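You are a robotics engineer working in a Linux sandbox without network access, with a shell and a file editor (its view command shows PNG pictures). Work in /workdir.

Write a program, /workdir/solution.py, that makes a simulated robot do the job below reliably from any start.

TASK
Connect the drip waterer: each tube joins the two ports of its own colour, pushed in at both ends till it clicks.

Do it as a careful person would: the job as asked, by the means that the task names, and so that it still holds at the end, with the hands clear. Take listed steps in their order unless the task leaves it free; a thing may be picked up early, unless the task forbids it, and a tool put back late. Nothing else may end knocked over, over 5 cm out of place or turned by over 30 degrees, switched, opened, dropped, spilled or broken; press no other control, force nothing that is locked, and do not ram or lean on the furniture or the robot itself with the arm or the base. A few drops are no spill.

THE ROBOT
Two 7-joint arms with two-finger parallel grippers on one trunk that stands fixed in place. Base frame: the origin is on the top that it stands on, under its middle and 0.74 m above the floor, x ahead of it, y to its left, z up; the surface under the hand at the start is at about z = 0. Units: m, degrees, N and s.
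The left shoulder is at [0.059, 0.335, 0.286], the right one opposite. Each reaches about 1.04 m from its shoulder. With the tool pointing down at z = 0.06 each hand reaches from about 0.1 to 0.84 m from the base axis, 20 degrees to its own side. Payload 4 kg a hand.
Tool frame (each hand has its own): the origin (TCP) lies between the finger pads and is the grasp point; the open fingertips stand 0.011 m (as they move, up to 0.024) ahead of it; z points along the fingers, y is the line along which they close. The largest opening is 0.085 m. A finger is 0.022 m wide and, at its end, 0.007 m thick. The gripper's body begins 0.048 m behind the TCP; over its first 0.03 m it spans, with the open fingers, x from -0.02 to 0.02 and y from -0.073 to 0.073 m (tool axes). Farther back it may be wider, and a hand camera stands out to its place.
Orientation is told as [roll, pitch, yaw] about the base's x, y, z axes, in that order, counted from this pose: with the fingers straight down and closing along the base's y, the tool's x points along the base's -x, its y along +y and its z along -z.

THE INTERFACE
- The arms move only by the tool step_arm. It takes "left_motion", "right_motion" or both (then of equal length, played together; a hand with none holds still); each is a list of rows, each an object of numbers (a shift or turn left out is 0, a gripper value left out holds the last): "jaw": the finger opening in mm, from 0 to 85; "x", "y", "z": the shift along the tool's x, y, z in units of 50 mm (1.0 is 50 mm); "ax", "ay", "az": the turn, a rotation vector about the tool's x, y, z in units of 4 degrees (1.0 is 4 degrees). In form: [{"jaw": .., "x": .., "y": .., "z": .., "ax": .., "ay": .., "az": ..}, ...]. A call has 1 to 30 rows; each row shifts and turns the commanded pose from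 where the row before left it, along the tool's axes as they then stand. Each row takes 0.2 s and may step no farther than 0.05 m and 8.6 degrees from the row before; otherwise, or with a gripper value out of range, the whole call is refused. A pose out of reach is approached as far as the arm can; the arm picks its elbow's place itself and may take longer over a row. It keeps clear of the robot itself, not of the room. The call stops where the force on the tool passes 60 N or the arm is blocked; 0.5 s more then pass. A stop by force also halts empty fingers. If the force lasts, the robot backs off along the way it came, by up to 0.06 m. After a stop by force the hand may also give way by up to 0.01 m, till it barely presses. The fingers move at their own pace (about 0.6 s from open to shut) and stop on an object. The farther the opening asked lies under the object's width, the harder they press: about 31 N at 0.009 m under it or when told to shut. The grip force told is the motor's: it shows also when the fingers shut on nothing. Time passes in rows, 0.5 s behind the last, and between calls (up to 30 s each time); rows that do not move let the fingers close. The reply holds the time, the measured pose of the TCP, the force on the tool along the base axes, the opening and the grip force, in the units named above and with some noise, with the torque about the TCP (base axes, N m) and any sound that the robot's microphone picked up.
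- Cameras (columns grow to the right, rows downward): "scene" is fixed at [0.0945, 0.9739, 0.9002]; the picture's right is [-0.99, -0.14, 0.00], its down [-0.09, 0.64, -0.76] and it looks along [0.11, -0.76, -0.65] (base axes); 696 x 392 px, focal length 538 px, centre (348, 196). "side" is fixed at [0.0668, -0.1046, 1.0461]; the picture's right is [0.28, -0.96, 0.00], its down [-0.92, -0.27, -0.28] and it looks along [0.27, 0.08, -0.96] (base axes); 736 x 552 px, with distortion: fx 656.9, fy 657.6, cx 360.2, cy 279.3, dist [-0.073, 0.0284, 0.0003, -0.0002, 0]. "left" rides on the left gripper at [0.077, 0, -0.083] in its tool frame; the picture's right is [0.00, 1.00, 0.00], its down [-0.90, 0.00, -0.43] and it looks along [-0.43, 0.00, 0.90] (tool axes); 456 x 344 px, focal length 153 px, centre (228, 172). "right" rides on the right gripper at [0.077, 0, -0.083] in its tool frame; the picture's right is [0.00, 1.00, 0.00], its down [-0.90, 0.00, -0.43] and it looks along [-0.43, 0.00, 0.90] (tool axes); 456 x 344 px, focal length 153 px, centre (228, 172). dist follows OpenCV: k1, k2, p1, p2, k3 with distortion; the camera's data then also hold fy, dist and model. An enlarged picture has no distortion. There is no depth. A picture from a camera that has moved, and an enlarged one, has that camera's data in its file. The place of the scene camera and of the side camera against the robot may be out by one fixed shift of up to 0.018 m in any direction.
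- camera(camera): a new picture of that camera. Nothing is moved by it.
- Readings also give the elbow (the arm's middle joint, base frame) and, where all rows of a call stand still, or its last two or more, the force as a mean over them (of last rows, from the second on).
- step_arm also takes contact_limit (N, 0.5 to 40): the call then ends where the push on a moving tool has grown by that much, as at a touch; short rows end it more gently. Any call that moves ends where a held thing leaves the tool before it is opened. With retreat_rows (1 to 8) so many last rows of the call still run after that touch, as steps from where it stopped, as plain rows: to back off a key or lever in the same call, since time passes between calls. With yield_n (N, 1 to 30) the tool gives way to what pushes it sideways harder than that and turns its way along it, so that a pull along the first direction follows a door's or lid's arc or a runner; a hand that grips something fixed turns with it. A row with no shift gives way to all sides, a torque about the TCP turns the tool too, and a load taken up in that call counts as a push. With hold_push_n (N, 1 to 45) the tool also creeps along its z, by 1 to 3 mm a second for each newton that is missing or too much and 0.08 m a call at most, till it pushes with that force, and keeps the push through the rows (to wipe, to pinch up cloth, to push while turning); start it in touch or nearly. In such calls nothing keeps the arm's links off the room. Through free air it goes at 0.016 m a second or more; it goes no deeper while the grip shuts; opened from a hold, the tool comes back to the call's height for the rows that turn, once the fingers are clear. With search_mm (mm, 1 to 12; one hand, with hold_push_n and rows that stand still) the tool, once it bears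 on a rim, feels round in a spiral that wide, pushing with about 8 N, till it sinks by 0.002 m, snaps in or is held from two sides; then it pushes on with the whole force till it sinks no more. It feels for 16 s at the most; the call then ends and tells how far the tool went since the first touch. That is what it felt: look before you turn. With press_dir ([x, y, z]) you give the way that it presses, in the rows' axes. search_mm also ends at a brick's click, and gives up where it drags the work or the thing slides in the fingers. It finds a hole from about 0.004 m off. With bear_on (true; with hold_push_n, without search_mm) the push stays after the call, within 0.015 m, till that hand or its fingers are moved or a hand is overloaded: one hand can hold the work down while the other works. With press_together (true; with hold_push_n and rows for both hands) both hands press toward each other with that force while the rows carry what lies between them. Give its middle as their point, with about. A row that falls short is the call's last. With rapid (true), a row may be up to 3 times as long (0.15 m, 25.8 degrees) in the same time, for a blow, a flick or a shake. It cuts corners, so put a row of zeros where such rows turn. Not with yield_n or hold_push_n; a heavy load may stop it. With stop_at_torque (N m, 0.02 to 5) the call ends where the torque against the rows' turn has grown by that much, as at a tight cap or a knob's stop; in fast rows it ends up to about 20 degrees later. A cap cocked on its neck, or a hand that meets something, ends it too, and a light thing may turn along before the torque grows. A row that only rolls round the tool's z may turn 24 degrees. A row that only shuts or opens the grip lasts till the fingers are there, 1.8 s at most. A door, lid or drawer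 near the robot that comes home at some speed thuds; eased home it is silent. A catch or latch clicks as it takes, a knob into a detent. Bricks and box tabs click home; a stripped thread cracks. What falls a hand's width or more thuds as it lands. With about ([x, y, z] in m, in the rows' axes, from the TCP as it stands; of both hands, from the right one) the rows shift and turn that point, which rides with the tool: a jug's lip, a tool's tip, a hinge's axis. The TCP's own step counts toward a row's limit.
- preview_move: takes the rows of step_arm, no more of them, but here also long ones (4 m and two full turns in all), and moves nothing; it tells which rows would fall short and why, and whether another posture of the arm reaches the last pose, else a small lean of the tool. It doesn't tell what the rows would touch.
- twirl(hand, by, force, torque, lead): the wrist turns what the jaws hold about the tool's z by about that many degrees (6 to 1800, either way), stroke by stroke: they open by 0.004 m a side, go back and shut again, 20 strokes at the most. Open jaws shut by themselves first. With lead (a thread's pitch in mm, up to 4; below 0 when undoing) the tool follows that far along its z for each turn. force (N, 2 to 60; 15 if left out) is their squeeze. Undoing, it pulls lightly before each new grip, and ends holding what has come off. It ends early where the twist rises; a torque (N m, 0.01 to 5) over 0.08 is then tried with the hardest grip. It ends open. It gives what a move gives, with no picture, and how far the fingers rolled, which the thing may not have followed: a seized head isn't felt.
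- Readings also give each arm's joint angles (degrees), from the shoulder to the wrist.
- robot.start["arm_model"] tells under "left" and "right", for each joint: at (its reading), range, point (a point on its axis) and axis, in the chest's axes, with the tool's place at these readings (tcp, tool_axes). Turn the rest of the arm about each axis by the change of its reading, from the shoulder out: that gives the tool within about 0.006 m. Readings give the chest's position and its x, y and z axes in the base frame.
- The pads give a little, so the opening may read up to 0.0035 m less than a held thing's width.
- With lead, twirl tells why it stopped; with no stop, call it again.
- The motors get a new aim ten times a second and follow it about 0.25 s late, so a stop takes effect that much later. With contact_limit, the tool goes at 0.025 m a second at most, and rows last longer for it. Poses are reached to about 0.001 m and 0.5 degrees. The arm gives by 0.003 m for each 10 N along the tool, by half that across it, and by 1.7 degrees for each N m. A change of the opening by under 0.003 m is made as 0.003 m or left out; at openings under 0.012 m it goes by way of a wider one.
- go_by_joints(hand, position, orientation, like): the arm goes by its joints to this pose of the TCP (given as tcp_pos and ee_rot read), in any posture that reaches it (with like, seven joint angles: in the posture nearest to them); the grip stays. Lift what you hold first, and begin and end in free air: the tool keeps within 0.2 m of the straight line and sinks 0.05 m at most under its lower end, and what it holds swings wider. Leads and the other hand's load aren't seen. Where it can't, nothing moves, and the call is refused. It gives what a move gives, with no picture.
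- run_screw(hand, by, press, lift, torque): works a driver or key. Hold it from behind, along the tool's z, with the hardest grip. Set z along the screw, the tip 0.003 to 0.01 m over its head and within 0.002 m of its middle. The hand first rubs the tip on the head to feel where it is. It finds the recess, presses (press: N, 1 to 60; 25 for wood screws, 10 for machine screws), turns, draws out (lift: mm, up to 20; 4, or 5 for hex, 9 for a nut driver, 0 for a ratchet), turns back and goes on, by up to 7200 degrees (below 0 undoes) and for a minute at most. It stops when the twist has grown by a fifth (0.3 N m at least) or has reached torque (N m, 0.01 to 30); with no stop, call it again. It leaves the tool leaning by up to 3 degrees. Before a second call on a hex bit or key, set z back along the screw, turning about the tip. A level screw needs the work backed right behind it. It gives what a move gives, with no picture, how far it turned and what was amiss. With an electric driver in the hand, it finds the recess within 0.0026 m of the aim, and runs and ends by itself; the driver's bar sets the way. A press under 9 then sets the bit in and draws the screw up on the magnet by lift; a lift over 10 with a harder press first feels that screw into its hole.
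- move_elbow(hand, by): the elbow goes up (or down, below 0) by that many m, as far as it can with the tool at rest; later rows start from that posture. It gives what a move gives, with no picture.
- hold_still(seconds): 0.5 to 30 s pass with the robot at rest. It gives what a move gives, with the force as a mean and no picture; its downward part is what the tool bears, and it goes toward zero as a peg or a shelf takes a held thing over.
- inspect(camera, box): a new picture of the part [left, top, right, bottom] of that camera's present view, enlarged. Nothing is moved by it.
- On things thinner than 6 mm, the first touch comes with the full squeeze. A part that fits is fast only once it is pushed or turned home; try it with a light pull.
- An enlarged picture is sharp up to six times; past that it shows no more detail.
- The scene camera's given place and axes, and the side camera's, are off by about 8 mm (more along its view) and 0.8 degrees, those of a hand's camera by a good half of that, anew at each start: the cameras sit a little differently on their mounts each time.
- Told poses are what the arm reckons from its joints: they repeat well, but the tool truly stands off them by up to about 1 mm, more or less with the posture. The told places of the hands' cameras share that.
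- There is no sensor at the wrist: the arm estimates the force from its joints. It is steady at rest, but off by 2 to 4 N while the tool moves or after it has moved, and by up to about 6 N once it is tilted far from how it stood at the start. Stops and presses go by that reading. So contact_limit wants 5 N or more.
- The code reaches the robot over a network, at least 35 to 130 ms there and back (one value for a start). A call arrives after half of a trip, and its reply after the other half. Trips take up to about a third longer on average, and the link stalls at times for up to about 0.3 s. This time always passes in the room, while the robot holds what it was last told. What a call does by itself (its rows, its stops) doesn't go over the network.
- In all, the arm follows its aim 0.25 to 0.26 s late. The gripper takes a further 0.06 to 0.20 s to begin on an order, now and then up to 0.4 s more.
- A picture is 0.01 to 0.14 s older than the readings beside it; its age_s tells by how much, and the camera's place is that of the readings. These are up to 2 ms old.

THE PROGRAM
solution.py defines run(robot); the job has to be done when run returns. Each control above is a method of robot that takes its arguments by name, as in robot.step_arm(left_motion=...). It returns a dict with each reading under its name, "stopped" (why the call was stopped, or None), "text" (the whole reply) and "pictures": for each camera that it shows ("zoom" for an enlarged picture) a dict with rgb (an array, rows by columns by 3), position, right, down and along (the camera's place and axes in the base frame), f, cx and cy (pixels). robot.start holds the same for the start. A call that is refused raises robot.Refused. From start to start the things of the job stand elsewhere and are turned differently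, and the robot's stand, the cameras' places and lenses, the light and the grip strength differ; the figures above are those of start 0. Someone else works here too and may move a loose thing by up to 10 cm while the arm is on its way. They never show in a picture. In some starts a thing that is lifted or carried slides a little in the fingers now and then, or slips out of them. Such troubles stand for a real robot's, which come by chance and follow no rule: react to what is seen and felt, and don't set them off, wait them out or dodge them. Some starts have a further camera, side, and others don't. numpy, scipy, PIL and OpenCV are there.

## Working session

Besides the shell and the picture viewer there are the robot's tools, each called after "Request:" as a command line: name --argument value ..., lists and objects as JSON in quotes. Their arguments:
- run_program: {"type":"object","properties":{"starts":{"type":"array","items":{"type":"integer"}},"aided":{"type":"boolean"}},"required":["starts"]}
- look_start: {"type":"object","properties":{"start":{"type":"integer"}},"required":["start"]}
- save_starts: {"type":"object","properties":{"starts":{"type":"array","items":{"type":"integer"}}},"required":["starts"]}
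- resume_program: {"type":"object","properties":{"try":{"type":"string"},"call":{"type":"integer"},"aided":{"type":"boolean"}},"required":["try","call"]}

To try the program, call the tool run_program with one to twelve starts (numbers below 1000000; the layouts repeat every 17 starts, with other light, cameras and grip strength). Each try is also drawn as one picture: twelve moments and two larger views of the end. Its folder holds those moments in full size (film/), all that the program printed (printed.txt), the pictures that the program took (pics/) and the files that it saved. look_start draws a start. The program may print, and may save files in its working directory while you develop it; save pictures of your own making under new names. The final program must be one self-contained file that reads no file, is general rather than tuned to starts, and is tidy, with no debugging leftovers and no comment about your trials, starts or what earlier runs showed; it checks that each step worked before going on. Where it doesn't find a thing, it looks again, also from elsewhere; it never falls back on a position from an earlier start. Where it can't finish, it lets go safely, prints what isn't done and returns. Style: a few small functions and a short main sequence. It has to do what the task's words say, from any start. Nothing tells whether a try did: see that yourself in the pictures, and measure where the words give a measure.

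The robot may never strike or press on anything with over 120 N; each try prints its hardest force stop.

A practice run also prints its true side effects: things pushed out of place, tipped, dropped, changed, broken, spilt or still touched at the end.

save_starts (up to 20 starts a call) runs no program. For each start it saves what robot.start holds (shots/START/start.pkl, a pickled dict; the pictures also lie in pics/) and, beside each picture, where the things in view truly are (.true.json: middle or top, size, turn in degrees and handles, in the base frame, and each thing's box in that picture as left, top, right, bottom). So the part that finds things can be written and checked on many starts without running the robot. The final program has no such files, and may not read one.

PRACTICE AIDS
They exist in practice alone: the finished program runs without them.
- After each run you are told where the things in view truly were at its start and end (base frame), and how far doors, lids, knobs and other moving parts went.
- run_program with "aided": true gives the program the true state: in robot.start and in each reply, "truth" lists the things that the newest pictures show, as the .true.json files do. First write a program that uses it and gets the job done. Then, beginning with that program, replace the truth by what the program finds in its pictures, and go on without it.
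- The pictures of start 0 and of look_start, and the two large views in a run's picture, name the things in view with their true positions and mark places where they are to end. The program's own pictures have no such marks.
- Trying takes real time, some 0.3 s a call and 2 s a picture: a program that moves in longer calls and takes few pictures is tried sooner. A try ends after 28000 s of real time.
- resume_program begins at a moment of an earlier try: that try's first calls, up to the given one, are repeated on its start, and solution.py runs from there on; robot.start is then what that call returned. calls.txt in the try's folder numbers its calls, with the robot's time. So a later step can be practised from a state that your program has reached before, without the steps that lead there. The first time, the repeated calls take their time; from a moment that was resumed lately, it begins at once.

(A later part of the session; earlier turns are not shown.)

Request:
run_program --starts '[171,173,174,175,176,177,178,179,180,181,199,183]'

```text
start 171: the program ran to its end; ended at 724 s after 493 calls; force stops 0; side effects: none; picture: runs/053_start171/film.png
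truly, at the start (base frame, m): red tube middle [0.222, -0.002, 0.003]; red coupler middle [0.22, 0.277, 0.007], turned -2.0 degrees; red coupler middle [0.223, -0.282, 0.007], turned -2.0 degrees; blue tube middle [0.314, 0.079, 0.005]; blue coupler middle [0.287, 0.325, 0.007], turned -9.0 degrees; blue coupler middle [0.412, -0.14, 0.008], turned 134.0 degrees; green tube middle [0.305, -0.12, 0.004]; green coupler middle [0.336, 0.062, 0.007], turned -7.0 degrees; green coupler middle [0.275, -0.302, 0.007], turned -9.0 degrees; yellow tube middle [0.359, -0.189, 0.004]; yellow coupler middle [0.369, -0.035, 0.007], turned -17.0 degrees; yellow coupler middle [0.348, -0.343, 0.007], turned -7.0 degrees; white tube middle [0.368, 0.257, 0.004]; white coupler middle [0.358, 0.401, 0.007], turned 3.0 degrees; white coupler middle [0.378, 0.113, 0.007], turned 3.0 degrees; water canister middle [0.593, 0.15, 0.083], turned -87.0 degrees
truly, at the end (base frame, m): red tube middle [0.361, 0.138, 0.018]; red coupler middle [0.461, 0.349, 0.036], turned -76.0 degrees; red coupler middle [0.469, -0.055, 0.036], turned -6.0 degrees; blue tube middle [0.363, 0.115, 0.014]; blue coupler middle [0.478, 0.271, 0.036], turned 110.0 degrees; blue coupler middle [0.469, -0.015, 0.036], turned 88.0 degrees; green tube middle [0.362, -0.194, 0.018]; green coupler middle [0.469, -0.095, 0.036], turned -165.0 degrees; green coupler middle [0.415, -0.314, 0.036], turned -108.0 degrees; yellow tube middle [0.374, -0.178, 0.023]; yellow coupler middle [0.469, -0.135, 0.036], turned -144.0 degrees; yellow coupler middle [0.439, -0.238, 0.036], turned -100.0 degrees; white tube middle [0.395, 0.077, 0.024]; white coupler middle [0.467, 0.143, 0.036], turned -99.0 degrees; white coupler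 middle [0.469, 0.025, 0.036], turned 86.0 degrees
Every tube has clicked home at both ends.

start 173: the program ran to its end; ended at 767 s after 520 calls; force stops 0; side effects: none; picture: runs/053_start173/film.png
truly, at the start (base frame, m): red tube middle [0.218, 0.072, 0.003]; red coupler middle [0.229, 0.352, 0.007], turned -4.0 degrees; red coupler middle [0.207, -0.207, 0.007], turned -4.0 degrees; blue tube middle [0.287, 0.074, 0.003]; blue coupler middle [0.287, 0.324, 0.007], turned -2.0 degrees; blue coupler middle [0.287, -0.175, 0.007], turned -2.0 degrees; green tube middle [0.326, -0.155, 0.004]; green coupler middle [0.319, 0.029, 0.007], turned 8.0 degrees; green coupler middle [0.337, -0.339, 0.007], turned 3.0 degrees; yellow tube middle [0.342, -0.202, 0.006]; yellow coupler middle [0.297, -0.055, 0.008], turned 98.0 degrees; yellow coupler middle [0.381, -0.351, 0.007], turned 11.0 degrees; white tube middle [0.342, 0.243, 0.004]; white coupler middle [0.32, 0.386, 0.007], turned 8.0 degrees; white coupler middle [0.364, 0.1, 0.007], turned 7.0 degrees; water canister middle [0.614, 0.133, 0.083], turned -90.0 degrees
truly, at the end (base frame, m): red tube middle [0.394, 0.133, 0.014]; red coupler middle [0.534, 0.332, 0.035], turned -86.0 degrees; red coupler middle [0.469, -0.055, 0.036], turned 4.0 degrees; blue tube middle [0.405, 0.127, 0.015]; blue coupler middle [0.56, 0.256, 0.036], turned 109.0 degrees; blue coupler middle [0.469, -0.015, 0.035], turned 17.0 degrees; green tube middle [0.386, -0.207, 0.019]; green coupler middle [0.469, -0.095, 0.036], turned -58.0 degrees; green coupler middle [0.465, -0.32, 0.036], turned -94.0 degrees; yellow tube middle [0.395, -0.193, 0.023]; yellow coupler middle [0.469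, -0.135, 0.036], turned 155.0 degrees; yellow coupler middle [0.48, -0.242, 0.036], turned -92.0 degrees; white tube middle [0.405, 0.077, 0.024]; white coupler middle [0.489, 0.133, 0.036], turned -173.0 degrees; white coupler middle [0.469, 0.025, 0.035], turned 64.0 degrees
Every tube has clicked home at both ends.

start 174: the program ran to its end; ended at 805 s after 543 calls; force stops 0; side effects: none; picture: runs/053_start174/film.png
truly, at the start (base frame, m): red tube middle [0.235, -0.008, 0.003]; red coupler middle [0.217, 0.271, 0.007], turned 2.0 degrees; red coupler middle [0.252, -0.287, 0.007], turned 1.0 degrees; blue tube middle [0.395, 0.083, 0.006]; blue coupler middle [0.329, 0.317, 0.008], turned 117.0 degrees; blue coupler middle [0.447, -0.156, 0.008], turned 112.0 degrees; green tube middle [0.347, -0.22, 0.004]; green coupler middle [0.305, -0.041, 0.007], turned 12.0 degrees; green coupler middle [0.391, -0.4, 0.007], turned 12.0 degrees; yellow tube middle [0.412, -0.128, 0.004]; yellow coupler middle [0.417, 0.026, 0.007], turned 1.0 degrees; yellow coupler middle [0.408, -0.282, 0.007], turned -1.0 degrees; white tube middle [0.366, 0.242, 0.004]; white coupler middle [0.384, 0.383, 0.007], turned 0.0 degrees; white coupler middle [0.335, 0.102, 0.007], turned -9.0 degrees; silver dragon planter middle [0.544, -0.293, 0.077], turned -90.0 degrees
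truly, at the end (base frame, m): red tube middle [0.337, 0.132, 0.015]; red coupler middle [0.409, 0.351, 0.036], turned -75.0 degrees; red coupler middle [0.469, -0.055, 0.035], turned -5.0 degrees; blue tube middle [0.359, 0.091, 0.021]; blue coupler middle [0.431, 0.274, 0.036], turned -80.0 degrees; blue coupler middle [0.469, -0.015, 0.036], turned -93.0 degrees; green tube middle [0.391, -0.216, 0.025]; green coupler middle [0.469, -0.095, 0.036], turned 179.0 degrees; green coupler middle [0.468, -0.333, 0.036], turned -85.0 degrees; yellow tube middle [0.396, -0.186, 0.018]; yellow coupler middle [0.469, -0.135, 0.036], turned -90.0 degrees; yellow coupler middle [0.468, -0.253, 0.036], turned 85.0 degrees; white tube middle [0.379, 0.08, 0.026]; white coupler middle [0.429, 0.151, 0.036], turned -98.0 degrees; white coupler middle [0.469, 0.025, 0.036], turned 81.0 degrees
Setback: the coupler does not sit well in the fingers
Every tube has clicked home at both ends.

start 175: the program ran to its end; ended at 732 s after 499 calls; force stops 0; side effects: none; picture: runs/053_start175/film.png
truly, at the start (base frame, m): red tube middle [0.205, -0.037, 0.003]; red coupler middle [0.195, 0.243, 0.007], turned 0.0 degrees; red coupler middle [0.215, -0.316, 0.007], turned 0.0 degrees; blue tube middle [0.296, -0.095, 0.003]; blue coupler middle [0.317, 0.154, 0.007], turned -7.0 degrees; blue coupler middle [0.275, -0.344, 0.007], turned -7.0 degrees; green tube middle [0.418, -0.192, 0.004]; green coupler middle [0.428, -0.007, 0.007], turned -4.0 degrees; green coupler middle [0.41, -0.376, 0.007], turned -4.0 degrees; yellow tube middle [0.344, -0.208, 0.004]; yellow coupler middle [0.359, -0.055, 0.007], turned -7.0 degrees; yellow coupler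 middle [0.328, -0.362, 0.007], turned -7.0 degrees; white tube middle [0.404, 0.254, 0.004]; white coupler middle [0.372, 0.395, 0.007], turned 11.0 degrees; white coupler middle [0.434, 0.113, 0.007], turned 11.0 degrees; water canister middle [0.61, 0.143, 0.083], turned -91.0 degrees
truly, at the end (base frame, m): red tube middle [0.345, 0.143, 0.016]; red coupler middle [0.419, 0.352, 0.036], turned 87.0 degrees; red coupler middle [0.469, -0.055, 0.035], turned -2.0 degrees; blue tube middle [0.337, 0.113, 0.013]; blue coupler middle [0.414, 0.272, 0.036], turned -97.0 degrees; blue coupler middle [0.469, -0.015, 0.036], turned 84.0 degrees; green tube middle [0.377, -0.197, 0.017]; green coupler middle [0.469, -0.095, 0.036], turned -102.0 degrees; green coupler middle [0.452, -0.306, 0.036], turned -100.0 degrees; yellow tube middle [0.391, -0.184, 0.023]; yellow coupler middle [0.469, -0.135, 0.036], turned -164.0 degrees; yellow coupler middle [0.473, -0.229, 0.036], turned -103.0 degrees; white tube middle [0.404, 0.083, 0.024]; white coupler middle [0.485, 0.146, 0.036], turned -104.0 degrees; white coupler middle [0.469, 0.025, 0.036], turned 5.0 degrees
Every tube has clicked home at both ends.

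start 176: the program ran to its end; ended at 727 s after 489 calls; force stops 0; side effects: none; picture: runs/053_start176/film.png
truly, at the start (base frame, m): red tube middle [0.193, 0.015, 0.003]; red coupler middle [0.201, 0.294, 0.007], turned -4.0 degrees; red coupler middle [0.185, -0.264, 0.007], turned -4.0 degrees; blue tube middle [0.293, 0.112, 0.003]; blue coupler middle [0.328, 0.359, 0.007], turned -10.0 degrees; blue coupler middle [0.257, -0.135, 0.007], turned -10.0 degrees; green tube middle [0.332, -0.193, 0.004]; green coupler middle [0.338, -0.008, 0.007], turned -3.0 degrees; green coupler middle [0.326, -0.377, 0.007], turned -3.0 degrees; yellow tube middle [0.437, -0.132, 0.004]; yellow coupler middle [0.422, 0.021, 0.007], turned 5.0 degrees; yellow coupler middle [0.452, -0.286, 0.007], turned 4.0 degrees; white tube middle [0.405, 0.074, 0.004]; white coupler middle [0.41, 0.219, 0.007], turned -3.0 degrees; white coupler middle [0.399, -0.07, 0.007], turned -4.0 degrees; silver dragon planter middle [0.543, -0.284, 0.077], turned -90.0 degrees
truly, at the end (base frame, m): red tube middle [0.373, 0.145, 0.017]; red coupler middle [0.482, 0.35, 0.036], turned -87.0 degrees; red coupler middle [0.469, -0.055, 0.035], turned 12.0 degrees; blue tube middle [0.367, 0.123, 0.014]; blue coupler middle [0.487, 0.27, 0.036], turned 97.0 degrees; blue coupler middle [0.469, -0.015, 0.036], turned -150.0 degrees; green tube middle [0.389, -0.213, 0.023]; green coupler middle [0.469, -0.095, 0.036], turned 177.0 degrees; green coupler middle [0.467, -0.324, 0.036], turned -86.0 degrees; yellow tube middle [0.39, -0.197, 0.02]; yellow coupler middle [0.469, -0.135, 0.036], turned -115.0 degrees; yellow coupler middle [0.467, -0.244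, 0.036], turned -88.0 degrees; white tube middle [0.387, 0.08, 0.028]; white coupler middle [0.448, 0.152, 0.036], turned 83.0 degrees; white coupler middle [0.469, 0.025, 0.036], turned 82.0 degrees
Every tube has clicked home at both ends.

start 177: the program ran to its end; ended at 949 s after 645 calls; force stops 0; side effects: none; picture: runs/053_start177/film.png
truly, at the start (base frame, m): red tube middle [0.19, 0.05, 0.003]; red coupler middle [0.142, 0.326, 0.007], turned 8.0 degrees; red coupler middle [0.238, -0.225, 0.007], turned 8.0 degrees; blue tube middle [0.366, 0.148, 0.003]; blue coupler middle [0.424, 0.391, 0.007], turned -15.0 degrees; blue coupler middle [0.308, -0.095, 0.007], turned -16.0 degrees; green tube middle [0.425, -0.081, 0.004]; green coupler middle [0.418, 0.103, 0.007], turned 1.0 degrees; green coupler middle [0.433, -0.265, 0.007], turned 1.0 degrees; yellow tube middle [0.387, -0.214, 0.004]; yellow coupler middle [0.386, -0.059, 0.007], turned -1.0 degrees; yellow coupler middle [0.388, -0.368, 0.007], turned -1.0 degrees; white tube middle [0.309, 0.151, 0.004]; white coupler middle [0.313, 0.296, 0.007], turned -3.0 degrees; white coupler middle [0.305, 0.007, 0.007], turned -3.0 degrees; silver dragon planter middle [0.622, -0.217, 0.077], turned -122.0 degrees
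truly, at the end (base frame, m): red tube middle [0.371, 0.14, 0.017]; red coupler middle [0.48, 0.35, 0.036], turned -81.0 degrees; red coupler middle [0.469, -0.055, 0.036], turned -13.0 degrees; blue tube middle [0.372, 0.13, 0.013]; blue coupler middle [0.496, 0.272, 0.036], turned 112.0 degrees; blue coupler middle [0.469, -0.015, 0.035], turned 4.0 degrees; green tube middle [0.42, -0.203, 0.018]; green coupler middle [0.469, -0.095, 0.036], turned -97.0 degrees; green coupler middle [0.537, -0.285, 0.036], turned -93.0 degrees; yellow tube middle [0.435, -0.193, 0.025]; yellow coupler middle [0.47, -0.135, 0.036], turned 90.0 degrees; yellow coupler middle [0.546, -0.206, 0.036], turned -54.0 degrees; white tube middle [0.385, 0.076, 0.023]; white coupler middle [0.445, 0.148, 0.036], turned -95.0 degrees; white coupler middle [0.469, 0.025, 0.035], turned 71.0 degrees
Setback: the coupler has got away from between the fingers
Every tube has clicked home at both ends.

start 178: the program ran to its end; ended at 869 s after 571 calls; force stops 0; side effects: none; picture: runs/053_start178/film.png
truly, at the start (base frame, m): red tube middle [0.278, 0.136, 0.003]; red coupler middle [0.225, 0.41, 0.007], turned 12.0 degrees; red coupler middle [0.296, -0.142, 0.007], turned -8.0 degrees; blue tube middle [0.262, -0.067, 0.003]; blue coupler middle [0.262, 0.182, 0.007], turned -2.0 degrees; blue coupler middle [0.262, -0.317, 0.007], turned -2.0 degrees; green tube middle [0.381, -0.145, 0.004]; green coupler middle [0.318, 0.028, 0.007], turned 21.0 degrees; green coupler middle [0.445, -0.317, 0.007], turned 22.0 degrees; yellow tube middle [0.365, -0.189, 0.006]; yellow coupler middle [0.408, -0.041, 0.008], turned 68.0 degrees; yellow coupler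 middle [0.348, -0.342, 0.007], turned -7.0 degrees; white tube middle [0.395, 0.09, 0.004]; white coupler middle [0.36, 0.23, 0.007], turned 9.0 degrees; white coupler middle [0.43, -0.051, 0.007], turned 7.0 degrees; water canister middle [0.601, 0.134, 0.083], turned -94.0 degrees
truly, at the end (base frame, m): red tube middle [0.368, 0.127, 0.015]; red coupler middle [0.481, 0.341, 0.036], turned -63.0 degrees; red coupler middle [0.469, -0.055, 0.036], turned -80.0 degrees; blue tube middle [0.38, 0.123, 0.015]; blue coupler middle [0.514, 0.268, 0.036], turned 119.0 degrees; blue coupler middle [0.469, -0.015, 0.036], turned 76.0 degrees; green tube middle [0.404, -0.215, 0.019]; green coupler middle [0.469, -0.095, 0.036], turned -179.0 degrees; green coupler middle [0.497, -0.322, 0.036], turned -89.0 degrees; yellow tube middle [0.408, -0.202, 0.024]; yellow coupler middle [0.469, -0.135, 0.036], turned -171.0 degrees; yellow coupler middle [0.502, -0.242, 0.036], turned -92.0 degrees; white tube middle [0.399, 0.08, 0.024]; white coupler middle [0.475, 0.142, 0.036], turned -98.0 degrees; white coupler middle [0.469, 0.025, 0.036], turned 24.0 degrees
Every tube has clicked home at both ends.

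start 179: the program ran to its end; ended at 784 s after 515 calls; force stops 0; side effects: none; picture: runs/053_start179/film.png
truly, at the start (base frame, m): red tube middle [0.226, -0.047, 0.003]; red coupler middle [0.248, 0.232, 0.007], turned -6.0 degrees; red coupler middle [0.205, -0.325, 0.007], turned -7.0 degrees; blue tube middle [0.277, 0.1, 0.003]; blue coupler middle [0.291, 0.349, 0.007], turned -5.0 degrees; blue coupler middle [0.263, -0.149, 0.007], turned -5.0 degrees; green tube middle [0.33, -0.212, 0.004]; green coupler middle [0.295, -0.03, 0.007], turned 9.0 degrees; green coupler middle [0.365, -0.393, 0.007], turned 9.0 degrees; yellow tube middle [0.454, -0.271, 0.004]; yellow coupler middle [0.433, -0.118, 0.007], turned 7.0 degrees; yellow coupler middle [0.476, -0.424, 0.007], turned 7.0 degrees; white tube middle [0.405, 0.166, 0.004]; white coupler middle [0.429, 0.309, 0.007], turned -10.0 degrees; white coupler middle [0.382, 0.024, 0.007], turned -11.0 degrees; water canister middle [0.602, 0.148, 0.083], turned -85.0 degrees
truly, at the end (base frame, m): red tube middle [0.359, 0.123, 0.014]; red coupler middle [0.467, 0.336, 0.036], turned -72.0 degrees; red coupler middle [0.469, -0.055, 0.035], turned 6.0 degrees; blue tube middle [0.373, 0.106, 0.014]; blue coupler middle [0.498, 0.262, 0.036], turned 116.0 degrees; blue coupler middle [0.469, -0.015, 0.035], turned 9.0 degrees; green tube middle [0.389, -0.206, 0.018]; green coupler middle [0.469, -0.095, 0.035], turned -174.0 degrees; green coupler middle [0.471, -0.316, 0.036], turned -95.0 degrees; yellow tube middle [0.398, -0.193, 0.022]; yellow coupler middle [0.469, -0.135, 0.036], turned -176.0 degrees; yellow coupler middle [0.485, -0.237, 0.036],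 turned -89.0 degrees; white tube middle [0.399, 0.073, 0.024]; white coupler middle [0.476, 0.136, 0.036], turned -97.0 degrees; white coupler middle [0.469, 0.025, 0.036], turned 15.0 degrees
Every tube has clicked home at both ends.

start 180: the program ran to its end; ended at 835 s after 555 calls; force stops 0; side effects: none; picture: runs/053_start180/film.png
truly, at the start (base frame, m): red tube middle [0.254, 0.12, 0.003]; red coupler middle [0.245, 0.399, 0.007], turned 0.0 degrees; red coupler middle [0.263, -0.16, 0.007], turned 0.0 degrees; blue tube middle [0.293, 0.045, 0.003]; blue coupler middle [0.29, 0.295, 0.007], turned -1.0 degrees; blue coupler middle [0.295, -0.204, 0.007], turned -2.0 degrees; green tube middle [0.374, -0.111, 0.004]; green coupler middle [0.43, 0.065, 0.007], turned -19.0 degrees; green coupler middle [0.318, -0.287, 0.007], turned -20.0 degrees; yellow tube middle [0.386, -0.242, 0.004]; yellow coupler middle [0.364, -0.089, 0.008], turned 97.0 degrees; yellow coupler middle [0.407, -0.395, 0.007], turned 6.0 degrees; white tube middle [0.364, 0.156, 0.004]; white coupler middle [0.348, 0.299, 0.007], turned 5.0 degrees; white coupler middle [0.378, 0.012, 0.007], turned 5.0 degrees; silver dragon planter middle [0.588, -0.269, 0.077], turned -89.0 degrees
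truly, at the end (base frame, m): red tube middle [0.37, 0.149, 0.017]; red coupler middle [0.47, 0.361, 0.036], turned -159.0 degrees; red coupler middle [0.469, -0.055, 0.036], turned -16.0 degrees; blue tube middle [0.364, 0.132, 0.014]; blue coupler middle [0.476, 0.281, 0.036], turned 98.0 degrees; blue coupler middle [0.469, -0.015, 0.036], turned -148.0 degrees; green tube middle [0.412, -0.214, 0.018]; green coupler middle [0.469, -0.095, 0.036], turned -154.0 degrees; green coupler middle [0.513, -0.311, 0.036], turned -85.0 degrees; yellow tube middle [0.414, -0.201, 0.022]; yellow coupler middle [0.469, -0.135, 0.035], turned 177.0 degrees; yellow coupler middle [0.511, -0.231, 0.036], turned -81.0 degrees; white tube middle [0.401, 0.093, 0.025]; white coupler middle [0.474, 0.158, 0.036], turned -106.0 degrees; white coupler middle [0.469, 0.025, 0.036], turned 5.0 degrees
Setback: the coupler does not sit well in the fingers
Every tube has clicked home at both ends.

start 181: the program ran to its end; ended at 872 s after 579 calls; force stops 0; side effects: none; picture: runs/053_start181/film.png
truly, at the start (base frame, m): red tube middle [0.209, 0.078, 0.003]; red coupler middle [0.182, 0.356, 0.007], turned 4.0 degrees; red coupler middle [0.236, -0.2, 0.007], turned 3.0 degrees; blue tube middle [0.371, 0.011, 0.003]; blue coupler middle [0.327, 0.257, 0.007], turned 8.0 degrees; blue coupler middle [0.415, -0.234, 0.007], turned 8.0 degrees; green tube middle [0.43, -0.236, 0.004]; green coupler middle [0.409, -0.053, 0.007], turned 5.0 degrees; green coupler middle [0.451, -0.42, 0.007], turned 5.0 degrees; yellow tube middle [0.46, -0.077, 0.004]; yellow coupler middle [0.438, 0.076, 0.007], turned 7.0 degrees; yellow coupler middle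 [0.482, -0.23, 0.007], turned 7.0 degrees; white tube middle [0.364, 0.243, 0.004]; white coupler middle [0.353, 0.387, 0.007], turned 3.0 degrees; white coupler middle [0.374, 0.099, 0.007], turned 3.0 degrees; silver dragon planter middle [0.582, -0.281, 0.077], turned -97.0 degrees
truly, at the end (base frame, m): red tube middle [0.368, 0.147, 0.016]; red coupler middle [0.469, 0.353, 0.035], turned 111.0 degrees; red coupler middle [0.469, -0.055, 0.036], turned -14.0 degrees; blue tube middle [0.36, 0.131, 0.013]; blue coupler middle [0.469, 0.273, 0.036], turned -95.0 degrees; blue coupler middle [0.469, -0.015, 0.036], turned -8.0 degrees; green tube middle [0.403, -0.21, 0.026]; green coupler middle [0.469, -0.095, 0.036], turned -81.0 degrees; green coupler middle [0.502, -0.312, 0.036], turned -94.0 degrees; yellow tube middle [0.413, -0.195, 0.02]; yellow coupler middle [0.469, -0.135, 0.036], turned -100.0 degrees; yellow coupler middle [0.511, -0.233, 0.036], turned 82.0 degrees; white tube middle [0.411, 0.085, 0.025]; white coupler middle [0.498, 0.15, 0.036], turned -164.0 degrees; white coupler middle [0.469, 0.025, 0.036], turned 76.0 degrees
Every tube has clicked home at both ends.

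start 199: the program ran to its end; ended at 1176 s after 836 calls; force stops 0; side effects: none; picture: runs/053_start199/film.png
truly, at the start (base frame, m): red tube middle [0.249, 0.138, 0.004]; red coupler middle [0.246, 0.416, 0.007], turned 4.0 degrees; red coupler middle [0.261, -0.138, 0.007], turned 30.0 degrees; blue tube middle [0.252, -0.029, 0.003]; blue coupler middle [0.287, 0.213, 0.007], turned 1.0 degrees; blue coupler middle [0.215, -0.27, 0.007], turned -2.0 degrees; green tube middle [0.376, -0.071, 0.004]; green coupler middle [0.338, 0.109, 0.007], turned 8.0 degrees; green coupler middle [0.417, -0.251, 0.007], turned 10.0 degrees; yellow tube middle [0.341, -0.188, 0.004]; yellow coupler middle [0.276, -0.05, 0.007], turned 31.0 degrees; yellow coupler middle [0.375, -0.338, 0.007], turned 3.0 degrees; white tube middle [0.373, 0.227, 0.004]; white coupler middle [0.349, 0.37, 0.007], turned 8.0 degrees; white coupler middle [0.396, 0.085, 0.007], turned 8.0 degrees; water canister middle [0.578, 0.129, 0.083], turned -103.0 degrees
truly, at the end (base frame, m): red tube middle [0.382, 0.149, 0.014]; red coupler middle [0.49, 0.36, 0.036], turned -93.0 degrees; red coupler middle [0.469, -0.055, 0.035], turned -8.0 degrees; blue tube middle [0.374, 0.138, 0.015]; blue coupler middle [0.494, 0.28, 0.036], turned -157.0 degrees; blue coupler middle [0.469, -0.015, 0.036], turned -91.0 degrees; green tube middle [0.404, -0.216, 0.024]; green coupler middle [0.469, -0.095, 0.036], turned -91.0 degrees; green coupler middle [0.496, -0.326, 0.036], turned -86.0 degrees; yellow tube middle [0.407, -0.203, 0.019]; yellow coupler middle [0.469, -0.135, 0.036], turned -165.0 degrees; yellow coupler middle [0.498, -0.246, 0.036], turned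 -87.0 degrees; white tube middle [0.392, 0.094, 0.025]; white coupler middle [0.455, 0.158, 0.036], turned -107.0 degrees; white coupler middle [0.469, 0.026, 0.036], turned 90.0 degrees
Setback: the fingers met something on their way down
Setback: the fingers shut to 11.5 mm
Setback: the fingers shut to 4.4 mm
Every tube has clicked home at both ends.

start 183: the program ran to its end; ended at 726 s after 492 calls; force stops 0; side effects: none; picture: runs/053_start183/film.png
truly, at the start (base frame, m): red tube middle [0.265, 0.091, 0.003]; red coupler middle [0.278, 0.37, 0.007], turned -5.0 degrees; red coupler middle [0.253, -0.188, 0.007], turned -5.0 degrees; blue tube middle [0.345, 0.008, 0.003]; blue coupler middle [0.347, 0.257, 0.007], turned -2.0 degrees; blue coupler middle [0.314, -0.238, 0.007], turned -20.0 degrees; green tube middle [0.297, -0.145, 0.004]; green coupler middle [0.317, 0.038, 0.007], turned -4.0 degrees; green coupler middle [0.279, -0.328, 0.007], turned -5.0 degrees; yellow tube middle [0.377, -0.231, 0.004]; yellow coupler middle [0.431, -0.086, 0.007], turned -22.0 degrees; yellow coupler middle [0.323, -0.375, 0.007], turned -22.0 degrees; white tube middle [0.384, 0.168, 0.004]; white coupler middle [0.398, 0.312, 0.007], turned -7.0 degrees; white coupler middle [0.369, 0.024, 0.007], turned -7.0 degrees; water canister middle [0.572, 0.139, 0.083], turned -89.0 degrees
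truly, at the end (base frame, m): red tube middle [0.404, 0.145, 0.017]; red coupler middle [0.546, 0.341, 0.036], turned -78.0 degrees; red coupler middle [0.469, -0.055, 0.035], turned 5.0 degrees; blue tube middle [0.405, 0.125, 0.013]; blue coupler middle [0.559, 0.262, 0.036], turned 105.0 degrees; blue coupler middle [0.469, -0.015, 0.035], turned 3.0 degrees; green tube middle [0.374, -0.209, 0.023]; green coupler middle [0.469, -0.095, 0.035], turned 166.0 degrees; green coupler middle [0.435, -0.328, 0.036], turned -91.0 degrees; yellow tube middle [0.378, -0.19, 0.019]; yellow coupler middle [0.469, -0.135, 0.036], turned 174.0 degrees; yellow coupler middle [0.443, -0.248, 0.036], turned -91.0 degrees; white tube middle [0.385, 0.071, 0.024]; white coupler middle [0.447, 0.136, 0.036], turned -92.0 degrees; white coupler middle [0.469, 0.025, 0.036], turned 85.0 degrees
Every tube has clicked home at both ends.
```

```bash
cd /workdir && cat t_ends.py && python t_ends.py 053 && python -c "
from PIL import Image; print(Image.open('tmp/a.png').size)"
```

```text
from tools_run import *
L=[]
for run in sorted(glob.glob(f'runs/{sys.argv[1]}_*')):
    v=pano(run,len(tiles(run))-1); res=0.0017
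    g=lattice(np.arange(0.66,0.28,-res),np.arange(0.42,-0.40,-res),[0.03]); n=len(np.arange(0.66,0.28,-res))
    im=v.sample(v.rgb,g).reshape(n,-1,3).clip(0,255); im=(255*(im/255)**0.75).astype(np.uint8).copy()
    cv2.putText(im,run.split('start')[1],(3,n-6),0,0.5,(255,255,0),1); L.append(im)
while len(L)%3: L.append(L[0]*0)
cv2.imwrite('tmp/a.png',np.vstack([np.hstack(L[i:i+3]) for i in range(0,len(L),3)])[...,::-1])
(1449, 896)
```

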